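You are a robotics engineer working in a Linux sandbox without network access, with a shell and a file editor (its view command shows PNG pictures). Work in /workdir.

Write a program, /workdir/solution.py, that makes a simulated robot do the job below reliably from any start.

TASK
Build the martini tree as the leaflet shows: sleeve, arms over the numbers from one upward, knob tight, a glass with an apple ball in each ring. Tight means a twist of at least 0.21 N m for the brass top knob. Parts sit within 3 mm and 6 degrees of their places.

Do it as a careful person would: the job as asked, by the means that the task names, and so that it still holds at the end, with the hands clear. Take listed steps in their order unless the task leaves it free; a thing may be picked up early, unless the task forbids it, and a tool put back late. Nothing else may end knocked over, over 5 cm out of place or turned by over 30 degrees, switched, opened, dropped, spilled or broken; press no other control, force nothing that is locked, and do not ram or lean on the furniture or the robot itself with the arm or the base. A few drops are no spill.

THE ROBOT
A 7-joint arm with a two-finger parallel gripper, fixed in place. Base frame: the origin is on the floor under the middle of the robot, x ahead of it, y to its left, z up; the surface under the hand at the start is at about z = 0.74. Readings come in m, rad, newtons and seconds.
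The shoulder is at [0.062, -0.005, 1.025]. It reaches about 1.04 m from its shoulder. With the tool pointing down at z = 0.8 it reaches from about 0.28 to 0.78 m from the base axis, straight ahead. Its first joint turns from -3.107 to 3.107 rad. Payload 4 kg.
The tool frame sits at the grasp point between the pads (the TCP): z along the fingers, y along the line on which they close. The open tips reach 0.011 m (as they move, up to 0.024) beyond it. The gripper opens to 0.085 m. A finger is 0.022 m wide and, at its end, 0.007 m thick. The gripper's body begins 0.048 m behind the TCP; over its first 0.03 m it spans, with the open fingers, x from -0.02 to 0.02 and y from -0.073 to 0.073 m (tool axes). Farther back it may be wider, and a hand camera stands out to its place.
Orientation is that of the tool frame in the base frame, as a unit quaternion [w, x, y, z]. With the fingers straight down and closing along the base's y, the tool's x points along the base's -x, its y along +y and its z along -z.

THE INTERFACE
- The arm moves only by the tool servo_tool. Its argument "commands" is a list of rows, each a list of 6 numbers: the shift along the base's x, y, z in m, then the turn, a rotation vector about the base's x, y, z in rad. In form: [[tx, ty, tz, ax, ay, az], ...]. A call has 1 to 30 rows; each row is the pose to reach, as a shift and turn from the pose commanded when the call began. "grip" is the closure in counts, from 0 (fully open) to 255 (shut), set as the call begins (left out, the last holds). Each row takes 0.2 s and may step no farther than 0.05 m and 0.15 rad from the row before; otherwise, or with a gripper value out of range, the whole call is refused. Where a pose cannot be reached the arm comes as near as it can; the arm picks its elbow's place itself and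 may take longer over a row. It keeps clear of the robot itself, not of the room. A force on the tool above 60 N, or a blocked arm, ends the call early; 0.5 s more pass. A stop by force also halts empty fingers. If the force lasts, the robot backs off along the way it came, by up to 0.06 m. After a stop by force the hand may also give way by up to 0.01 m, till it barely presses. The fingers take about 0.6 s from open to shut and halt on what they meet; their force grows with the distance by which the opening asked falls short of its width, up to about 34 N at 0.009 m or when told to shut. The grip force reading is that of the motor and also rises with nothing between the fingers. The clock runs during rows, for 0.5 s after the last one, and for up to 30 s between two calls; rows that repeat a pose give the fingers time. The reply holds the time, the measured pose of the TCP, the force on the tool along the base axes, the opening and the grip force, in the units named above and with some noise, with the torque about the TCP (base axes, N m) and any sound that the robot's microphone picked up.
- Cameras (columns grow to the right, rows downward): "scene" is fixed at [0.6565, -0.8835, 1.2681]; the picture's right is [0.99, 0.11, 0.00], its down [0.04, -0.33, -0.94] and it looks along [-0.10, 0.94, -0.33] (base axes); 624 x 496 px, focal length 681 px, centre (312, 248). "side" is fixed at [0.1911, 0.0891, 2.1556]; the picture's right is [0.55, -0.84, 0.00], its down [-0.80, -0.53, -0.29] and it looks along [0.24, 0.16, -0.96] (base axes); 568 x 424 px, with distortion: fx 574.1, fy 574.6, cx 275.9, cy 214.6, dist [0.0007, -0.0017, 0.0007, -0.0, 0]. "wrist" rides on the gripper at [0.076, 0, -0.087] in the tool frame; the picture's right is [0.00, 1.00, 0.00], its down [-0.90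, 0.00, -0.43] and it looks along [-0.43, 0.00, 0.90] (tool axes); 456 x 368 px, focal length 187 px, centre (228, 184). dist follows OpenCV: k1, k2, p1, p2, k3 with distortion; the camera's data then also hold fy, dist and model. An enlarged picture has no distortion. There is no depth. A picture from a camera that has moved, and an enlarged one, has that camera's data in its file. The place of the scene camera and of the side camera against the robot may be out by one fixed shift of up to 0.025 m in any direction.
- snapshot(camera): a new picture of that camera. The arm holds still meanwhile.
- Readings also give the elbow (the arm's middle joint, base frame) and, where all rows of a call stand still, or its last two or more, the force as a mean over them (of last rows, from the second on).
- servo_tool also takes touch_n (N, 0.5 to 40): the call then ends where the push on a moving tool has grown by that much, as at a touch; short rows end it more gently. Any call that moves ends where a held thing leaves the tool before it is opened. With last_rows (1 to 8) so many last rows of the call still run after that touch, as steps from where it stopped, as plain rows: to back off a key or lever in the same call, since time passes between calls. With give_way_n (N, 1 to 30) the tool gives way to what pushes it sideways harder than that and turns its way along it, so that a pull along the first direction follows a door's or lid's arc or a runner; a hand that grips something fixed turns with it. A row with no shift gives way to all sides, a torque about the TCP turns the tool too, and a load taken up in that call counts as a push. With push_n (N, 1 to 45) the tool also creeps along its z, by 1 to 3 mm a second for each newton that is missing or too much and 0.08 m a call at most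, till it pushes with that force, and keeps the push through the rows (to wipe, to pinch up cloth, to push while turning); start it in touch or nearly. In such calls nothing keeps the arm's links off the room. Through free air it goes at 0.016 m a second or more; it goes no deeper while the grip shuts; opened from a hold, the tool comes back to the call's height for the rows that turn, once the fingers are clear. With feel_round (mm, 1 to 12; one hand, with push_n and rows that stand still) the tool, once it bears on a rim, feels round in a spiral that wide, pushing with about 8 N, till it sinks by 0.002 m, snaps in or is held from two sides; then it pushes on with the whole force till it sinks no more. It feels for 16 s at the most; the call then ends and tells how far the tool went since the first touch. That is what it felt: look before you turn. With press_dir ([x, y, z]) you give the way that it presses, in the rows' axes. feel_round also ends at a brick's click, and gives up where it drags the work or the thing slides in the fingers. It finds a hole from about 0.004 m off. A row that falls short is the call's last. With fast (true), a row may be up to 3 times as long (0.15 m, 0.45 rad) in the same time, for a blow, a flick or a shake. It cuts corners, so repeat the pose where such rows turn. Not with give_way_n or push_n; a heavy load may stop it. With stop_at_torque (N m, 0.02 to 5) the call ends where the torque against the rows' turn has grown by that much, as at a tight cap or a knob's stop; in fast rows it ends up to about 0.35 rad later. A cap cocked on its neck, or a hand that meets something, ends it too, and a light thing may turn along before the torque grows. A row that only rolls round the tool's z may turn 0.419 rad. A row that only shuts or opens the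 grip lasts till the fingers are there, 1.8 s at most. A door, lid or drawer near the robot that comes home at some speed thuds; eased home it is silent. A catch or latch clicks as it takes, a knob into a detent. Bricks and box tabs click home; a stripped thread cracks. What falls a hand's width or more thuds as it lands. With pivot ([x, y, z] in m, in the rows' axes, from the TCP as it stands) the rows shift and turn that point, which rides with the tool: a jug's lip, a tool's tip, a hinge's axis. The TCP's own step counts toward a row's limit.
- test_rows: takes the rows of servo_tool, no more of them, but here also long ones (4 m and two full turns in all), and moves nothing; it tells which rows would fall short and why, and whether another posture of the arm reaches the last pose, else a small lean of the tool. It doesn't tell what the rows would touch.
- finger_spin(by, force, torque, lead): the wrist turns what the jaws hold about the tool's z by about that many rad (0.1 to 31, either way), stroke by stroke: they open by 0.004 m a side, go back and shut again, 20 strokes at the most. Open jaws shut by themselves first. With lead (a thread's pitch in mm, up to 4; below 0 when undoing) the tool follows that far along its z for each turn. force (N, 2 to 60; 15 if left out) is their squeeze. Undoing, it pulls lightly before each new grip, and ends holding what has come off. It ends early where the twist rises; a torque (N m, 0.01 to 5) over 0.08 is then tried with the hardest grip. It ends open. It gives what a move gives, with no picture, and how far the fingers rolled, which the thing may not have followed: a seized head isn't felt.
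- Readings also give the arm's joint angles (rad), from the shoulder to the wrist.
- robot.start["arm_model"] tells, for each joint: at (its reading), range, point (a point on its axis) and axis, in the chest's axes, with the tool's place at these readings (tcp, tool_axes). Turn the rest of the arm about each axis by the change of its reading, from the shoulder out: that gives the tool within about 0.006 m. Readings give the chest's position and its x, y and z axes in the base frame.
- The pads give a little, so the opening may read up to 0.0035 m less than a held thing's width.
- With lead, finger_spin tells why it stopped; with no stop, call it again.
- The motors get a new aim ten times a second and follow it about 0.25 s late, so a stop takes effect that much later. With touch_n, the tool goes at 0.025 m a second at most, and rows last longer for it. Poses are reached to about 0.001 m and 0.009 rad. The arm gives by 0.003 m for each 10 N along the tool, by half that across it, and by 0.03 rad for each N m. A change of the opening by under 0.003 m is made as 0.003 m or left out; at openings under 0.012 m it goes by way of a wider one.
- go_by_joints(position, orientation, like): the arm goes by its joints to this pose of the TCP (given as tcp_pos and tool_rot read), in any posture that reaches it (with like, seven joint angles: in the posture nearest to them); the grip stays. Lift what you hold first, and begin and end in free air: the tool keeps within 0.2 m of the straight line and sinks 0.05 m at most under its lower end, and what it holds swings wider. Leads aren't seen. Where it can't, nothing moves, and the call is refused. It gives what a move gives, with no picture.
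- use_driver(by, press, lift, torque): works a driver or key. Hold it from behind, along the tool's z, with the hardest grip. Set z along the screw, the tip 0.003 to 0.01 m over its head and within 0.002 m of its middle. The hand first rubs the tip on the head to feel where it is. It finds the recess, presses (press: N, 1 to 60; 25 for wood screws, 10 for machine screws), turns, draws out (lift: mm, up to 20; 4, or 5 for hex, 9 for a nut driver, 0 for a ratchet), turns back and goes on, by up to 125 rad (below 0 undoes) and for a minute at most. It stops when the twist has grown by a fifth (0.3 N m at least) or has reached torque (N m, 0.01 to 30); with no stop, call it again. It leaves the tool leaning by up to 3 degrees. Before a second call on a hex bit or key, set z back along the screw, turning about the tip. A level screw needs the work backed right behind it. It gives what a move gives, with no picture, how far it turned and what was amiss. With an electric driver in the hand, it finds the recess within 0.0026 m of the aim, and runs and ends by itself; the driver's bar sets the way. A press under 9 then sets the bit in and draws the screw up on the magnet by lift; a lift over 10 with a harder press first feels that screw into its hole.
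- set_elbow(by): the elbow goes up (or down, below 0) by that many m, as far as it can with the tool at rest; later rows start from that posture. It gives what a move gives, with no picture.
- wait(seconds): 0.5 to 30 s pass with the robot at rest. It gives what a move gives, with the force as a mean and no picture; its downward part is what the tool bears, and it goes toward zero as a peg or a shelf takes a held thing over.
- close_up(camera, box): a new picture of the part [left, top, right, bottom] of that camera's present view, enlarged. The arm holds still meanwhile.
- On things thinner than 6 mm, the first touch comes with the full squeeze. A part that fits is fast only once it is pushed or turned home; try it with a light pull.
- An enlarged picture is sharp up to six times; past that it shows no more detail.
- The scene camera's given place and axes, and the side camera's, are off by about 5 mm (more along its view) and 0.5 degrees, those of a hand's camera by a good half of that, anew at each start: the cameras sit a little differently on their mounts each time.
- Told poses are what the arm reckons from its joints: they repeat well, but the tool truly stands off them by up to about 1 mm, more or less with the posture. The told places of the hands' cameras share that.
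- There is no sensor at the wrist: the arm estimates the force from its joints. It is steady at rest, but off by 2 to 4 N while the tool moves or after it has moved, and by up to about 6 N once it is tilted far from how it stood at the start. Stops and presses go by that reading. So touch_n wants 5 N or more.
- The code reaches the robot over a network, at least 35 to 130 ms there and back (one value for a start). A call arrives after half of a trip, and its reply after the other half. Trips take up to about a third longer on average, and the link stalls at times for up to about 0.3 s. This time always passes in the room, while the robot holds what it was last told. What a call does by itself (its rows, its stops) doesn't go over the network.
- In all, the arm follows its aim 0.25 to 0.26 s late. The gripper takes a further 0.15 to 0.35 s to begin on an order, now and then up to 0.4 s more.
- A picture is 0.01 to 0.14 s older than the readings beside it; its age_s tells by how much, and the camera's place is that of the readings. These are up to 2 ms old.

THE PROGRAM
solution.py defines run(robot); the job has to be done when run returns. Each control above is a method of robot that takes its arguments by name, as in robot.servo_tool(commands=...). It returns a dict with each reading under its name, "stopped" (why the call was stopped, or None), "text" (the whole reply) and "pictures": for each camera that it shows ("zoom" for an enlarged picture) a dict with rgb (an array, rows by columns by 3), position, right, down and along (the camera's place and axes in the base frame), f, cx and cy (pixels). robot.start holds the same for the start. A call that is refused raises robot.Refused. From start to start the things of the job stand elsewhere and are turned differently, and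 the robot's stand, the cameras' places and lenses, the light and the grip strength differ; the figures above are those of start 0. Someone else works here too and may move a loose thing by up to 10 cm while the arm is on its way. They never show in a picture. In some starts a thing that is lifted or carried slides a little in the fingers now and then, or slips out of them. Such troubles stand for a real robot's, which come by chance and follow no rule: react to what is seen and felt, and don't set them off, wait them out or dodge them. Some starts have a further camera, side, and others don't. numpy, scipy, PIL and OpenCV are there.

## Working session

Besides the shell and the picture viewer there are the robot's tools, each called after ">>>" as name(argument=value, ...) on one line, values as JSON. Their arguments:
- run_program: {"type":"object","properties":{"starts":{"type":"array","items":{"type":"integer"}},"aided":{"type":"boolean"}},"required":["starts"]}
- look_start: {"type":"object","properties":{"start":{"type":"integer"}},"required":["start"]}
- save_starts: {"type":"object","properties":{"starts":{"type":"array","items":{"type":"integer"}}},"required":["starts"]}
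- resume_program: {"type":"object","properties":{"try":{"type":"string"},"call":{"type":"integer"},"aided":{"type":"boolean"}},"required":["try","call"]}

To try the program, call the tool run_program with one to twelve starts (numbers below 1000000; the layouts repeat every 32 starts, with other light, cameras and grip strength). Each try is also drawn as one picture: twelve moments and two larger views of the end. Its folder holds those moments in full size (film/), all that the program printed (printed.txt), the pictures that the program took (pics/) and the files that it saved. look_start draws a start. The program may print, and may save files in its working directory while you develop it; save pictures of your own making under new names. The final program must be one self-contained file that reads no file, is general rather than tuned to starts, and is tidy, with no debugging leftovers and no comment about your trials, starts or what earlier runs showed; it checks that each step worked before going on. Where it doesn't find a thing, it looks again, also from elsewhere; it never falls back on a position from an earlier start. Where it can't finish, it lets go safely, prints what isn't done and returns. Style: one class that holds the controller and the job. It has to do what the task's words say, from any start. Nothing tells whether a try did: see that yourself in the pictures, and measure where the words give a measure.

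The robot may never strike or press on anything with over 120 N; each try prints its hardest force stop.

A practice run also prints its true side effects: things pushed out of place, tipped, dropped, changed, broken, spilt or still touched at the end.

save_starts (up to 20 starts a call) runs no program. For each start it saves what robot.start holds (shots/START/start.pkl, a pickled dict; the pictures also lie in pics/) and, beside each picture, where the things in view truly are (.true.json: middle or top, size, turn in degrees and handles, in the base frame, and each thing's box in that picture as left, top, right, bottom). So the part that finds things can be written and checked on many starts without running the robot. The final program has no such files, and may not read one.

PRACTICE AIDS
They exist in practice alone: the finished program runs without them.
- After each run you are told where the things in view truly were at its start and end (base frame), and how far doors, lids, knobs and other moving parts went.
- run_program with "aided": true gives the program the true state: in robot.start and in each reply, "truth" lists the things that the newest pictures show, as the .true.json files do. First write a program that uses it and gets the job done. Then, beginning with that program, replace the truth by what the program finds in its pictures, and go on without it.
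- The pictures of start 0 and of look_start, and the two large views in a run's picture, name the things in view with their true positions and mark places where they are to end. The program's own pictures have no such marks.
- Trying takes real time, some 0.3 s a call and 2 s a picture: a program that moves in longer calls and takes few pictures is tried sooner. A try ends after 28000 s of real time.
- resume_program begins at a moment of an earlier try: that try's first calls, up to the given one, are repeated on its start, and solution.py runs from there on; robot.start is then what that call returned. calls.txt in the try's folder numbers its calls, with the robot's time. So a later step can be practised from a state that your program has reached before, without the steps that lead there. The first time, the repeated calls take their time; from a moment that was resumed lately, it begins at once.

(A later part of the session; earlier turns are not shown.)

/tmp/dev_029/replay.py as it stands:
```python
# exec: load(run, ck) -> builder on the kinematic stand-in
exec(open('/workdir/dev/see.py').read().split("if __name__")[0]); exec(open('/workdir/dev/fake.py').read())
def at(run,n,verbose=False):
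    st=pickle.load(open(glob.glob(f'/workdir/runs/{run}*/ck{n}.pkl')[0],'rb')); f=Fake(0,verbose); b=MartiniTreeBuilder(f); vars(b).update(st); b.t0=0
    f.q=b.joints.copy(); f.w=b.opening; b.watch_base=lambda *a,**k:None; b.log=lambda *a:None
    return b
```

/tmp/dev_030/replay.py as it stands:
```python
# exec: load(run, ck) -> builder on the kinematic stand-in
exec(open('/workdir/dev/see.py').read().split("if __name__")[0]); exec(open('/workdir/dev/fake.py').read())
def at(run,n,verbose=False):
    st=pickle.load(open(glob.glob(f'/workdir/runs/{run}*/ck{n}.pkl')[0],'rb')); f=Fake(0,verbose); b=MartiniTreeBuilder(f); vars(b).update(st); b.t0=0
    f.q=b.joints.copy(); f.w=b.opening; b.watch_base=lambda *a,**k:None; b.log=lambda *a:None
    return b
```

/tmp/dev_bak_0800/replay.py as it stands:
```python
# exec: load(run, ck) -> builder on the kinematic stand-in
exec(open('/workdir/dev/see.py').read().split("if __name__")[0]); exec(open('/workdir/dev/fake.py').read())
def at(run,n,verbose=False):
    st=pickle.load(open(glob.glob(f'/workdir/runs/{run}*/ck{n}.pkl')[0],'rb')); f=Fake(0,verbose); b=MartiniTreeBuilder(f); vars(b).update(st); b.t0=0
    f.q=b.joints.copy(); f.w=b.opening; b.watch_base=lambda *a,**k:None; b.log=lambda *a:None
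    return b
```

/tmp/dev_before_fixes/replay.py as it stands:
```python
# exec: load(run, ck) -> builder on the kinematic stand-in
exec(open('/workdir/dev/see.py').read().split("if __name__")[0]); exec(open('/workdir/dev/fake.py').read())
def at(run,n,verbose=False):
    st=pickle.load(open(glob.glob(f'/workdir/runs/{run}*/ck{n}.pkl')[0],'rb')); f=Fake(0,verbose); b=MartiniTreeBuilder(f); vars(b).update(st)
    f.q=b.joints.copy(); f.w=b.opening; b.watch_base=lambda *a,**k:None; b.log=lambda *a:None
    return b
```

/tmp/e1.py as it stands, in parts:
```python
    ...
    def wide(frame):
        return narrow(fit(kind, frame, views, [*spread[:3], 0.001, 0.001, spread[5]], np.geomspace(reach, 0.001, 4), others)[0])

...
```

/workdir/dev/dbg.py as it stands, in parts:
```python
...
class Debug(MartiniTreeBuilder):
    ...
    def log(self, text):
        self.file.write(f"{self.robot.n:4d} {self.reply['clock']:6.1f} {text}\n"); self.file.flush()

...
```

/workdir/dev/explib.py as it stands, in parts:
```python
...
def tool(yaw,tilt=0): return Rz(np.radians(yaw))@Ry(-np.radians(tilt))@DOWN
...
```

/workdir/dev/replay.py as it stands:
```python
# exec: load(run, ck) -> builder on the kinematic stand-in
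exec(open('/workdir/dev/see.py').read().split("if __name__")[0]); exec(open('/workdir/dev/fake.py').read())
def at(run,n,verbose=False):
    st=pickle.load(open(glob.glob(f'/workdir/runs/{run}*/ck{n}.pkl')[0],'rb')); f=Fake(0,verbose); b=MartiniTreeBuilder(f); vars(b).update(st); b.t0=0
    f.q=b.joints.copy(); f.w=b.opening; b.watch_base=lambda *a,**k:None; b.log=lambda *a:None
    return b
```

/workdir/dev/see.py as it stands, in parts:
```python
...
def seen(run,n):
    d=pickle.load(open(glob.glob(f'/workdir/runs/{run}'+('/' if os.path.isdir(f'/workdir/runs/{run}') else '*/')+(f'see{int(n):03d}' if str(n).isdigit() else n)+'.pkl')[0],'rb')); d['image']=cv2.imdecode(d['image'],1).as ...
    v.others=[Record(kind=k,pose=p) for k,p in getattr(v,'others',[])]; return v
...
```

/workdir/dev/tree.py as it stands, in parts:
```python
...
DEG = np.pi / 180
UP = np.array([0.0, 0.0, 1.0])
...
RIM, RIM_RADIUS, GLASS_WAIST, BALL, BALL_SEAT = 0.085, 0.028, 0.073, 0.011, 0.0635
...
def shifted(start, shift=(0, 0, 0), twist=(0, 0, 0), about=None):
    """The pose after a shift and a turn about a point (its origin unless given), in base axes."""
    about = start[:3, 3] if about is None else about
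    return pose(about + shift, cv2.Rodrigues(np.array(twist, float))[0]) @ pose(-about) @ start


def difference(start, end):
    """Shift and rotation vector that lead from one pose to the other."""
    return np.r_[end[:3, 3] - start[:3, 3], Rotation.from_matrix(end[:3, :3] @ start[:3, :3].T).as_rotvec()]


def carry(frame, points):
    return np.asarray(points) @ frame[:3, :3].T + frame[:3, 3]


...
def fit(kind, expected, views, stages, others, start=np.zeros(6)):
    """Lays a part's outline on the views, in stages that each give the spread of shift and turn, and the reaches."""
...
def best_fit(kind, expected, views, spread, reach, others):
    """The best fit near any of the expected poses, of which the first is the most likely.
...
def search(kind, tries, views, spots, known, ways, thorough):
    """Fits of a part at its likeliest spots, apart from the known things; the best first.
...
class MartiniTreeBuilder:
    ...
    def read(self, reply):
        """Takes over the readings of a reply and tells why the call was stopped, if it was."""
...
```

View /workdir/dev/t.png

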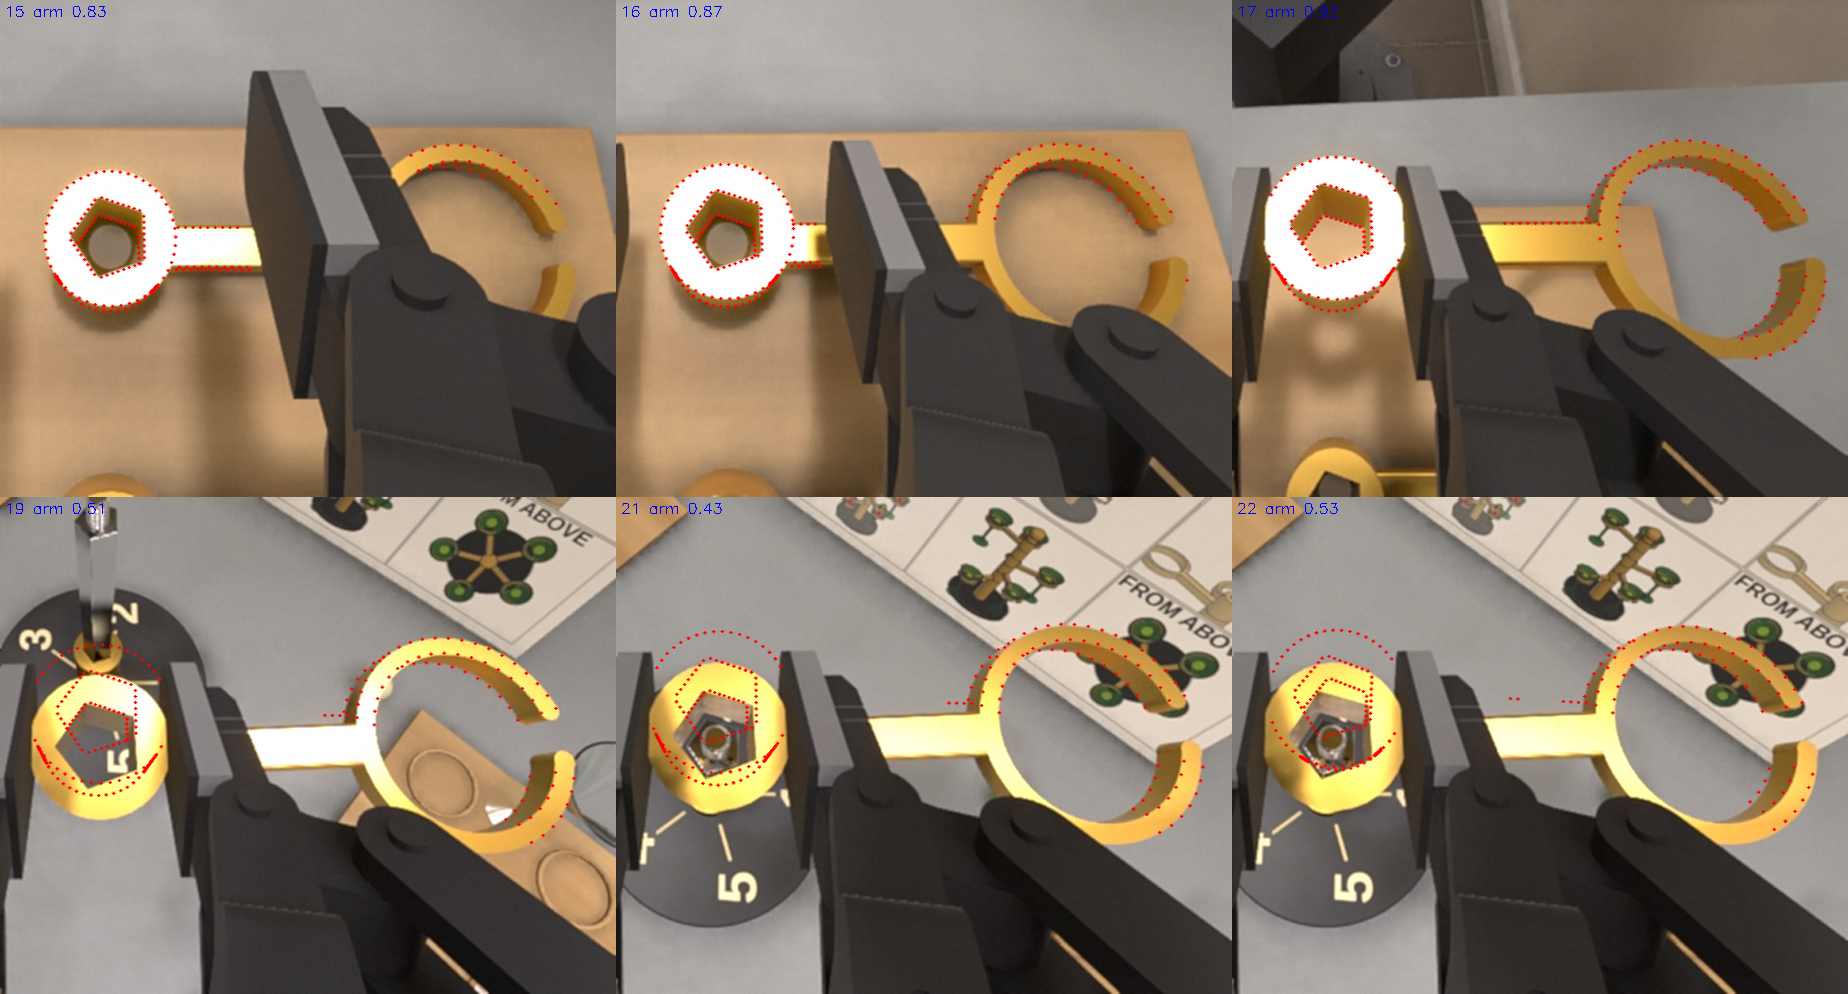

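```bash
cd /workdir; export OMP_NUM_THREADS=1; dev/lg 045_start78 625 720 200 | cut -c1-150 | grep -v "touch_n': [68]" | tail -28; python dev/see.py 045_start78 105 106 107 108 115 116
```

```text
 665 1257.4 CHECKPOINT ck665 STEP glass 3 held glass
 670 1261.4 SEE 124 glass(held) 0.68 d[-1.9 0.8 -1.9] r[ 0.8 3.2 -0. ] at[478.9 373. 938.4] tilt 3.0
 671 1261.4 SEE 125 arm 0.87 d[-0. -0.1 0. ] r[ 0. 0. -0.1] at[540.8 232.7 907.2] tilt 0.3
 674 1268.5 sv [ -0.1 0.1 -19.2 0.6 -0.9 0.2] {'touch_n': 5} -> p[540.6 320.1 998.2] F[ 0.4 0.3 -2.4] w55.1/24
 675 1270.8 sv [ 0.1 -0.1 -45.7 1.3 -1.2 -0.3] {'touch_n': 5} -> p[540.9 319.2 953.1] F[ 0.6 0.7 -1.4] w55.1/24
 676 1273.4 SEE 126 glass(held) 0.66 d[-0.2 -1.6 1.1] r[-3.6 1.4 0. ] at[541.5 312.7 855. ] tilt 3.8
 677 1273.4 sv [ -0.9 -1.1 -13. 61.8 -24.8 0.5] {'touch_n': 5} -> p[540.2 318.9 940.5] F[ 0.7 0.7 -5.4] w55.1/24
 678 1276.0 sv [0. 0. 0. 0. 0. 0.] {'grip': 51} -> p[540.3 318.8 940.4] F[ 1.2 0.2 -5.5] w67.7/0
 679 1277.0 sv [-21.4 14.9 65.3 0.9 0.3 1. ] {} -> p[ 518. 333.7 1005.2] F[-1.1 -0.2 -2.4] w67.7/0
 680 1279.0 SEE 127 glass 0.89 d[ 0.1 0.3 -0.7] r[ 0.2 -0. 0. ] at[543.3 318.2 841.1] tilt 0.1
 680 1279.0 CHECKPOINT ck680 STEP glass 4 
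 680 1279.0 PICK glass at [826.7 8.4 763.3] cost 6.3 lean 120 to park
 687 1289.1 sv [0. 0. 0. 0. 0. 0.] {'grip': 51} -> p[849.6 -5.4 859. ] F[ 1.3 0.2 -3.9] w67.7/0
 690 1289.9 SEE 128 glass 0.69 d[-0.8 0.5 -0.4] r[0.1 0.2 0.2] at[782.2 32.2 756.6] tilt 82.7
 693 1293.5 SEE 129 glass 0.65 d[ 0.2 -0.1 0.3] r[ 0.3 0.6 -0.3] at[782.5 32.3 757.5] tilt 83.4
 695 1295.8 sv [0. 0. 0. 0. 0. 0.] {'grip': 110} -> p[850.4 -5. 778.7] F[ 0.6 0.9 -2.5] w54.7/24
 696 1297.0 sv [ 0.6 0.2 80. 0.6 2. -1.1] {} -> p[850.3 -5.7 858.8] F[ 0.9 1.1 -3.9] w54.7/24
 697 1299.2 SEE 130 glass(held) 0.68 d[ 0. -0. -0.2] r[ 0.2 0.4 -0.3] at[782.4 31.8 837.7] tilt 83.8
 697 1299.2 CHECKPOINT ck697 STEP glass 4 held glass
 705 1313.3 SEE 131 glass(held) 0.70 d[ 0.2 1. -0.6] r[-0.6 -0.4 -0.2] at[328.3 227. 817.2] tilt 83.0
 707 1317.0 sv [0. 0. 0. 0. 0. 0.] {'grip': 51} -> p[367.6 158.2 779.5] F[ 1.6 -1.2 -3. ] w68.4/0
 708 1318.2 sv [-15.4 37.3 57.3 3.9 3.9 -1.8] {} -> p[352.1 195.8 836.8] F[-0.9 1.3 -3.3] w68.4/0
 709 1320.2 SEE 132 glass 0.46 d[3.4 2.7 1.3] r[-3.8 -2.2 0.9] at[331.5 228.1 756.5] tilt 80.1
 709 1320.2 CHECKPOINT ck709 STEP glass 4 
 709 1320.2 PICK glass at [356.7 185.8 765.2] cost 2.3 lean 24 
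 714 1331.2 sv [0. 0. 0. 0. 0. 0.] {'grip': 51} -> p[361.7 133.1 855.1] F[-0.8 -0.5 -3.8] w68.4/0
 717 1332.0 SEE 133 glass 0.52 d[ 3.2 1.8 -1.6] r[ 0.4 0.2 -0.5] at[335. 230.2 755.3] tilt 80.5
 720 1335.9 SEE 134 glass 0.84 d[ 0.3 1.6 -1.7] r[-0.1 -0.1 -0.9] at[336. 232.2 753.5] tilt 80.3
```

View /workdir/dev/t.png

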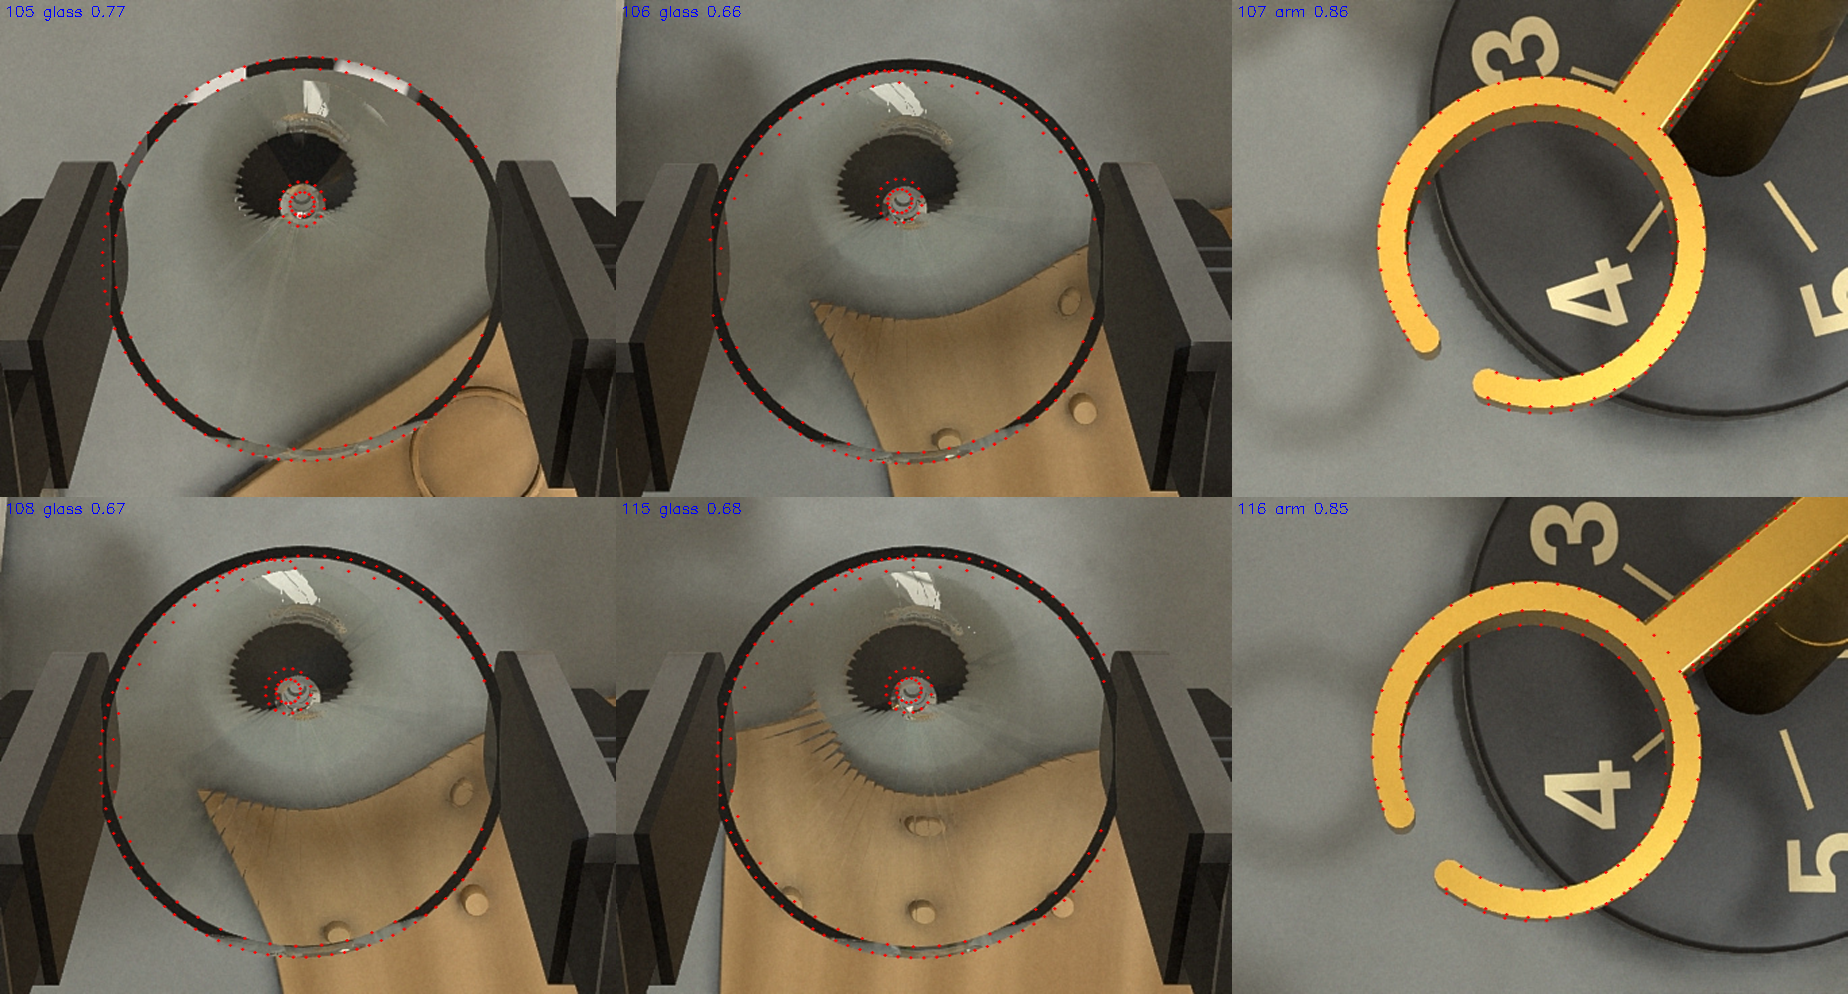

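```bash
cd /workdir; export OMP_NUM_THREADS=1; cat dev/see.py; sed -n 1,118p dev/p2_see.py
```

```text
#!/usr/bin/env python3
# see.py RUN n n n ... : montage of measure overlays (red: fitted)
exec(open('/workdir/dev/lib.py').read())
import pickle
def seen(run,n):
    d=pickle.load(open(glob.glob(f'/workdir/runs/{run}'+('/' if os.path.isdir(f'/workdir/runs/{run}') else '*/')+(f'see{int(n):03d}' if str(n).isdigit() else n)+'.pkl')[0],'rb')); d['image']=cv2.imdecode(d['image'],1).astype(np.float32); v=Record(**d); v.edges,v.noise=edge_field(v.image); v.image=v.image.astype(np.uint8); v.planes=None
    v.others=[Record(kind=k,pose=p) for k,p in getattr(v,'others',[])]; return v
def overlay(v,frame=None,scale=1.0,kind=None,label=''):
    im=cv2.resize(bgr(v),None,fx=scale,fy=scale,interpolation=cv2.INTER_CUBIC); frame=v.after if frame is None else frame
    e=visible_outline(v,kind or v.kind,frame,v.others)
    for u in project(v,carry(frame,e[:,:3])): cv2.circle(im,(int(((u[0]+.5)*scale-.5)*8),int(((u[1]+.5)*scale-.5)*8)),8,(0,0,255),-1,cv2.LINE_AA,3)
    cv2.putText(im,label,(4,16),0,0.5,(255,0,0),1); return im
if __name__=='__main__':
    run=sys.argv[1]; ns=[]
    for a in sys.argv[2:]: ns+=list(range(int(a.split('-')[0]),int(a.split('-')[-1])+1))
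    cols=4 if len(ns)>6 else 3 if len(ns)>2 else 2; sc={4:1.0,3:1.35,2:2.0}[cols]
    mont([overlay(v,scale=sc,label=f'{n} {v.kind} {v.score:.2f}') for n in ns for v in [seen(run,n)]],cols)


def edge_field(image):
    """The colour gradient with its angle doubled, so that it has no sign, and the level of its noise."""
    smooth = cv2.GaussianBlur(image, (0, 0), 0.7)
    dx, dy = (cv2.Sobel(smooth, cv2.CV_32F, *order, scale=0.125) for order in ((1, 0), (0, 1)))
    field = np.dstack([(dx * dx - dy * dy).sum(2), 2 * (dx * dy).sum(2)])
    strength = np.sqrt(norm(field, axis=2, keepdims=True)) + 1e-6
    return field / strength, 1.0 + 3 * float(np.percentile(strength[::3, ::3], 30))


def edge_planes(view):
    """At half size, for each of eight directions: how much more of an edge is near than for the others."""
    strength = norm(view.edges, axis=2) + 1e-6
    clear = strength ** 2 / (strength ** 2 + view.noise ** 2)
    planes = []
    for angle in np.arange(8) * np.pi / 4:
        aligned = np.maximum(view.edges @ np.float32([np.cos(angle), np.sin(angle)]) / strength, 0) ** 2
        near = cv2.dilate(cv2.blur(clear * aligned, (3, 3)), np.ones((3, 3)))
        planes.append(cv2.GaussianBlur(near, (0, 0), 1.0)[::2, ::2])
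    planes = 100 * (planes - np.mean(planes, 0))
    return np.pad(planes.astype(np.int8), ((0, 0), (MARGIN, MARGIN), (MARGIN, MARGIN)))


def normals_of(view, edges):
    """Pixels and normals in a view of points with tangents."""
    pixels = project(view, edges[..., :3])
    return pixels, unit(project(view, edges[..., :3] + 1e-4 * edges[..., 3:]) - pixels)[..., ::-1] * (-1, 1)


def nearest_edges(view, pixels, normals, reach):
    """The offset along each normal to the most likely edge within reach, and how clear that edge is."""
    step = max(0.5, reach / 12)
    offsets = step * np.arange(-np.ceil(reach / step) - 1, np.ceil(reach / step) + 2)
    along = np.array([-1.2, 0, 1.2])[:, None] * (normals[:, None, ::-1] * (-1, 1))
    grid = pixels[:, None, None] + offsets[:, None, None] * normals[:, None, None] + along[:, None]
    doubled = np.c_[normals[:, 0] ** 2 - normals[:, 1] ** 2, 2 * normals[:, 0] * normals[:, 1]]
    field = sample(view.edges, grid).mean(2)
    slope = np.maximum(np.einsum("ijk,ik->ij", field, doubled), 0) ** 3 / ((field ** 2).sum(2) + 1e-6)
    before, here, after = slope[:, :-2], slope[:, 1:-1], slope[:, 2:]
    weight = np.sqrt(here) * (here >= before) * (here > after) * np.exp(-(offsets[1:-1] / reach) ** 2)
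    best = np.arange(len(pixels)), weight.argmax(1)
    between = 0.5 * (before - after)[best] / np.minimum((before - 2 * here + after)[best], -1e-6)
    strength = here[best] * (weight[best] > 0)
    return offsets[1:-1][best[1]] + step * between.clip(-1, 1), strength ** 2 / (strength ** 2 + view.noise ** 2)


def placed(frame, edges):
    return np.concatenate([carry(frame, edges[..., :3]), edges[..., 3:] @ frame[:3, :3].T], -1)


def visible_outline(view, kind, frame, others=()):
    """The edges of a part that a view shows, in the part's frame."""
    eye = view.camera[:3, 3]
    if not in_sight(view, carry(frame, cloud(kind)[::12])).any():
        return np.zeros((0, 6))
    edges = outline(kind, carry(inv(frame), eye))
    edges = edges[in_sight(view, carry(frame, edges[:, :3]))]
    for other in others:
        if not solid(other.kind, carry(inv(other.pose) @ frame, [MIDDLE[kind]])).any():  # else a ball in its glass
            ends = carry(inv(other.pose) @ frame, edges[:, :3])
            rays = unit(carry(inv(other.pose), eye) - ends)
            size, towards = norm(cloud(other.kind) - MIDDLE[other.kind], axis=1).max(), MIDDLE[other.kind] - ends
            near = norm(np.cross(towards, rays), axis=1) < size
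            steps = ((towards * rays).sum(1)[near, None] + np.arange(-size, size, 0.003)).clip(0.002)
            near[near] = solid(other.kind, ends[near, None] + steps[..., None] * rays[near, None], -0.0003).any(1)
            edges = edges[~near]
    return edges


def adjust(sights, spread, reaches, start=0):
    """The unknowns, each within its spread, that lay outlines on the edges in pictures, and how well they do.

    A sight is a view, outline points, a function of the unknowns that gives the pose of the outline, and
    the play: how far the arm's own error may have moved that one view.  The score is the share of the
    outlines that shows as an edge, less what chance would give.
    """
    sights = [sight for sight in sights if len(sight[1]) > 3]
    count = len(spread)
    spread = np.r_[spread, np.repeat([sight[3] + 1e-7 for sight in sights], 2)]
    unknowns = np.zeros(len(spread))
    unknowns[:count] = start

    def drawn(number):
        view, edges, frame_of, _ = sights[number]
        edges = placed(frame_of(unknowns[:count]), edges)
        pixels, normals = normals_of(view, edges)
        per_metre = view.focal / norm(edges[:, :3].mean(0) - view.camera[:3, 3])
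        return pixels, pixels + per_metre * unknowns[count + 2 * number:][:2], normals, per_metre

    for reach in reaches if sights else ():
        rows, offsets, weights, scales = [], [], [], []
        for number, (view, edges, frame_of, _) in enumerate(sights):
            plain, pixels, normals, per_metre = drawn(number)
            offset, clear = nearest_edges(view, pixels, normals, max(1.5, reach * per_metre))
            moved = [project(view, carry(frame_of(near), edges[:, :3]))
                     for near in unknowns[:count] + 1e-5 * np.eye(count)]
            rows.append(np.c_[((moved - plain) * normals).sum(2).T / 1e-5,
                              np.kron(np.eye(len(sights))[number], per_metre * normals)])
            offsets.append(offset)
            weights.append(clear)
            scales.append(np.full(len(edges), max(0.45, reach * per_metre / 4)))
        rows, offsets, weights, scales = map(np.concatenate, (rows, offsets, weights, scales))
        step = np.zeros(len(spread))
        for widen in (3, 2, 1, 1):
            robust = 0.15 * weights / (scales ** 2 + ((offsets - rows @ step) / widen) ** 2)
            step = np.linalg.solve(rows.T @ (robust[:, None] * rows) + np.diag(spread ** -2.0),
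                                   rows.T @ (robust * offsets) - unknowns * spread ** -2.0)
        unknowns += step
    shown = [np.zeros(10)]
    for number, sight in enumerate(sights):
        _, pixels, normals, per_metre = drawn(number)
        along, across = (nearest_edges(sight[0], pixels, way, max(1.5, 0.0005 * per_metre))[1]
                         for way in (normals, normals[:, ::-1] * (-1, 1)))
        shown.append(along - across)
    return unknowns[:count], np.concatenate(shown).mean()
```

```bash
cd /workdir; export OMP_NUM_THREADS=1; cat > dev/t_a.py <<'E'
exec(open('/workdir/dev/replay.py').read())
np.set_printoptions(precision=1,suppress=True,linewidth=200)
run='045_start78'
v0=seen(run,105); g0=inv(v0.tool)@v0.before   # grip at grasp
vt=seen(run,126); 
rng=np.random.default_rng(0)
for n in (105,106,108,115,124):
    v=seen(run,n); e=v.tool@g0
    sp=np.array([.002,.002,.002,.06,.06,.08])
    d=lambda P: np.r_[(carry(inv(v.tool)@P,RIM*UP)-carry(g0,RIM*UP))*1000, (inv(v.tool)@P)[:3,3]*1000-g0[:3,3]*1000]
    f=best_fit('glass',[e],[v],sp,0.004,v.others)
    print(n,'logged %.2f'%v.score,d(v.after),' from first %.2f'%f.score,d(f.pose))
    res=[]
    for k in range(150):
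        f=fit('glass',e,[v],[(sp,(0.001,0.0007))],v.others,rng.normal(0,1,6)*[.001,.001,.0015,.04,.04,0])
        res.append((f.score,d(f.pose)))
    res.sort(key=lambda r:-r[0])
    for r in res[:40:8]: print('      %.2f'%r[0],r[1])
E
python dev/t_a.py
```

```text
105 logged 0.77 [ 0.6  2.2 -0.4  1.6  0.7  0. ]  from first 0.76 [ 0.5  2.2 -0.3  1.2  0.6 -0. ]
      0.76 [ 0.5  2.2 -0.3  1.2  0.6 -0. ]
      0.69 [ 0.4  2.2  0.1 -0.7 -0.9 -0.4]
      0.61 [-1.4  1.   2.2 -1.4  1.9  2.2]
      0.58 [-0.2  2.   1.4  2.4 -3.9  2.3]
      0.54 [-2.6  2.3  2.  -3.5 -1.2  1.5]
106 logged 0.66 [-1.4  1.   0.1  4.3 -3.3  2.3]  from first 0.80 [ 0.5  0.5 -0.5  1.9 -0.8  0.1]
      0.81 [ 0.6  0.5 -0.9  3.7 -0.7  0.4]
      0.80 [ 0.4  0.5 -0.2  0.4 -1.  -0.2]
      0.80 [ 0.4  0.5 -0.2  0.4 -1.  -0.2]
      0.80 [ 0.4  0.5 -0.2  0.4 -1.  -0.2]
      0.78 [ 0.3  0.5 -0.1  0.  -1.  -0.3]
108 logged 0.67 [-1.   1.3  0.1  4.  -5.9  1.9]  from first 0.79 [ 0.5  0.4 -0.4  1.7 -1.4  0.1]
      0.80 [ 0.6  0.3 -0.5  2.5 -0.8  0.3]
      0.78 [ 0.4  0.4 -0.1  0.2 -1.2 -0.2]
      0.78 [ 0.4  0.4 -0.1  0.2 -1.2 -0.2]
      0.78 [ 0.4  0.4 -0.1  0.2 -1.2 -0.2]
      0.78 [ 0.4  0.4 -0.1  0.2 -1.2 -0.2]
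115 logged 0.68 [-0.8  2.1 -0.6  4.5 -3.7  1.4]  from first 0.80 [ 0.3  1.  -0.4 -0.2 -0.5 -0.6]
      0.80 [ 0.4  1.  -0.6  1.3 -1.3 -0.3]
      0.80 [ 0.4  1.  -0.6  1.1 -0.7 -0.3]
      0.80 [ 0.3  1.  -0.4 -0.1 -0.5 -0.6]
      0.80 [ 0.3  1.  -0.4 -0.1 -0.5 -0.6]
      0.79 [ 0.3  1.  -0.4 -0.2 -0.5 -0.6]
124 logged 0.68 [-2.   0.8  1.2 -0.4 -0.7  1.9]  from first 0.82 [ 0.5  0.8 -0.3 -0.8 -0.7 -0.9]
      0.82 [ 0.6  0.8 -0.4  0.2 -0.7 -0.6]
      0.81 [ 0.5  0.8 -0.2 -0.8 -0.7 -0.9]
      0.81 [ 0.5  0.8 -0.2 -0.8 -0.7 -0.9]
      0.81 [ 0.5  0.8 -0.2 -0.8 -0.7 -0.9]
      0.80 [ 0.6  0.8 -0.7  1.4 -1.2 -0.4]
```

```bash
cd /workdir; export OMP_NUM_THREADS=1; cat > dev/t_a.py <<'E'
exec(open('/workdir/dev/replay.py').read())
np.set_printoptions(precision=1,suppress=True,linewidth=200)
run='045_start87'
v0=seen(run,17); g0=inv(v0.tool)@v0.after   # grip at grasp
rng=np.random.default_rng(0)
print('down in tool', v0.tool[2,:3]*-1, 'hub',carry(g0,0.0235*UP)*1000)
for n in (19,21,32):
    v=seen(run,n); e=v.tool@g0
    sp=np.array([.002,.002,.002,.03,.03,.08])
    d=lambda P: np.r_[(carry(inv(v.tool)@P,0.0235*UP)-carry(g0,0.0235*UP))*1000, difference(g0,inv(v.tool)@P)[3:]/DEG]
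    res=[]
    for k in range(250):
        s=shifted(e, v.tool[:3,:3]@(rng.normal(0,1,3)*[.006,0,.006]), v.tool[:3,:3]@(rng.normal(0,1,3)*[.04,.3,.04]), carry(e,0.0235*UP))
        f=fit('arm',s,[v],[(sp,np.geomspace(.004,.001,5)),(sp,(0.001,0.0007))],v.others)
        res.append((f.score,d(f.pose)))
    res.sort(key=lambda r:-r[0])
    print(n)
    for r in res[:25:5]: print('      %.2f'%r[0],r[1])
E
python dev/t_a.py
```

```text
down in tool [-0.8  0.   0.7] hub [-0.6  0.4 15.2]
19
      0.89 [-6.  -0.2 -3.8  2.6  2.3 -1.2]
      0.75 [-6.5 -0.1 -3.6  2.7 -0.1 -2. ]
      0.68 [-6.8 -0.3 -3.   1.9  1.8  0.7]
      0.64 [-6.4 -0.3 -3.6  2.4  0.7  0.7]
      0.63 [-6.1 -0.  -3.8 -2.3  2.5 -2. ]
21
      0.90 [-6.6 -0.5 -3.4  2.3  2.5 -1.2]
      0.68 [-6.4 -0.6 -3.6  0.1  2.5  0.8]
      0.63 [-6.5 -0.4 -3.7 -0.7  0.2 -0.2]
      0.61 [-6.6 -0.4 -3.3  0.2  2.3 -2.7]
      0.60 [-6.  -0.4 -4.3 -1.7  0.1 -3.4]
32
      0.89 [-7.4 -1.1 -3.   2.7  6.1 -1.6]
      0.69 [-6.7 -1.2 -3.3  2.  12.9  0.5]
      0.60 [-6.9 -1.2 -3.7  0.7  6.  -0.4]
      0.58 [-7.3 -0.9 -2.6 -1.3 11.7 -3. ]
      0.56 [-8.  -1.4 -3.   5.9  0.3  1.4]
```

```bash
cd /workdir; export OMP_NUM_THREADS=1; cat > dev/t_a.py <<'E'
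exec(open('/workdir/dev/replay.py').read())
import re
np.set_printoptions(precision=1,suppress=True,linewidth=200)
sp=np.array([.002,.002,.002,.06,.06,.08]); narrow,wide=(sp,(0.001,0.0007)),(sp,np.geomspace(.004,.001,5)); unt=np.minimum(sp,(1,1,1,.001,.001,1)),wide[1]
tot=0
for path in sorted(glob.glob('/workdir/runs/045_start*')+glob.glob('/workdir/runs/044_start*'))[int(sys.argv[1])::2]:
    run=os.path.basename(path); g0=None
    for l in open(path+'/log.txt'):
        if ' PICK ' in l or ' MEND ' in l: g0=None
        m=re.search(r'SEE (\d+) glass\(held\)',l)
        if not m: continue
        v=seen(run,m[1]); first=g0 is None
        if first: g0=inv(v.tool)@v.before
        e=v.tool@g0; tot+=1
        d=lambda P: np.r_[(carry(inv(v.tool)@P,RIM*UP)-carry(g0,RIM*UP))*1000, (inv(v.tool)@P)[:3,3]*1000-g0[:3,3]*1000]
        fs=[fit('glass',e,[v],st,v.others) for st in ([narrow],[unt,narrow],[wide,narrow])]
        f=max(fs,key=lambda f:f.score)
        if f.score>v.score+0.04: print(run,m[1],'logged %.2f'%v.score,d(v.after),['%.2f'%f.score for f in fs],d(f.pose),flush=True)
print(tot)
E
(python dev/t_a.py 0 > /tmp/o0 & python dev/t_a.py 1 > /tmp/o1; wait); cat /tmp/o0 /tmp/o1
```

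```text
045_start78 106 logged 0.66 [-1.4  1.   0.1  4.3 -3.3  2.3] ['0.80', '0.80', '0.80'] [ 0.4  0.5 -0.2  0.4 -1.  -0.2]
045_start78 108 logged 0.67 [-1.   1.3  0.1  4.  -5.9  1.9] ['0.78', '0.78', '0.78'] [ 0.4  0.4 -0.1  0.2 -1.2 -0.2]
045_start78 109 logged 0.67 [-1.5  0.9 -0.5  4.4 -4.1  1.8] ['0.79', '0.79', '0.79'] [ 0.2  0.3 -0.7  0.2 -1.1 -0.7]
045_start78 110 logged 0.66 [-1.1  1.4 -0.1  4.1 -5.6  1.6] ['0.78', '0.78', '0.78'] [ 0.4  0.5 -0.3  0.3 -1.1 -0.4]
045_start78 111 logged 0.67 [-1.1  0.8 -0.4  4.9 -4.3  1.9] ['0.77', '0.77', '0.77'] [ 0.5  0.3 -0.5  0.6 -1.3 -0.5]
045_start78 112 logged 0.66 [-1.1  1.9 -0.2  4.1 -4.9  1.7] ['0.77', '0.77', '0.77'] [ 0.3  1.  -0.3 -0.1 -0.5 -0.5]
045_start78 113 logged 0.64 [-0.9  1.1 -0.1  4.3 -5.8  1.8] ['0.77', '0.77', '0.77'] [ 0.5  0.2 -0.2  0.3 -1.3 -0.3]
045_start78 114 logged 0.67 [-1.   1.4 -0.3  4.2 -5.3  1.5] ['0.78', '0.78', '0.78'] [ 0.5  0.5 -0.4  0.1 -0.8 -0.6]
045_start78 115 logged 0.68 [-0.8  2.1 -0.6  4.5 -3.7  1.4] ['0.80', '0.80', '0.80'] [ 0.3  1.  -0.4 -0.1 -0.5 -0.6]
045_start78 117 logged 0.69 [-0.5  1.8 -0.5  4.8 -4.1  1.4] ['0.79', '0.79', '0.79'] [ 0.6  0.6 -0.3  0.1 -0.9 -0.6]
045_start78 118 logged 0.65 [-0.6  1.5 -0.3  4.4 -5.5  1.4] ['0.81', '0.81', '0.81'] [ 0.8  0.6 -0.3 -0.1 -0.8 -0.7]
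045_start78 119 logged 0.63 [-1.   1.7 -0.4  4.2 -4.8  1.4] ['0.79', '0.79', '0.79'] [ 0.4  0.9 -0.4 -0.4 -0.6 -0.8]
045_start78 120 logged 0.65 [-0.8  2.  -0.3  2.4 -6.3  0.6] ['0.78', '0.78', '0.78'] [ 0.6  1.  -0.7 -0.3 -0.4 -1.1]
045_start78 121 logged 0.65 [-0.7  1.8 -0.9  4.5 -5.   1. ] ['0.80', '0.80', '0.80'] [ 0.6  0.9 -0.7 -0.6 -0.6 -1.3]
045_start78 122 logged 0.64 [-0.6  2.  -0.2  2.7 -6.7  0.7] ['0.80', '0.80', '0.80'] [ 0.7  0.9 -0.4 -0.4 -0.6 -1. ]
045_start78 123 logged 0.66 [-1.2  1.1 -0.6  4.6 -2.6  1.6] ['0.79', '0.79', '0.80'] [ 0.8  0.7 -1.4  3.  -0.  -0.5]
045_start78 124 logged 0.68 [-2.   0.8  1.2 -0.4 -0.7  1.9] ['0.81', '0.81', '0.81'] [ 0.5  0.8 -0.2 -0.8 -0.7 -0.9]
045_start78 126 logged 0.66 [-1.5 -0.   0.3  1.8  3.8  1.6] ['0.76', '0.77', '0.77'] [ 0.4  0.7 -0.4 -0.7 -0.8 -1. ]
186
170
```

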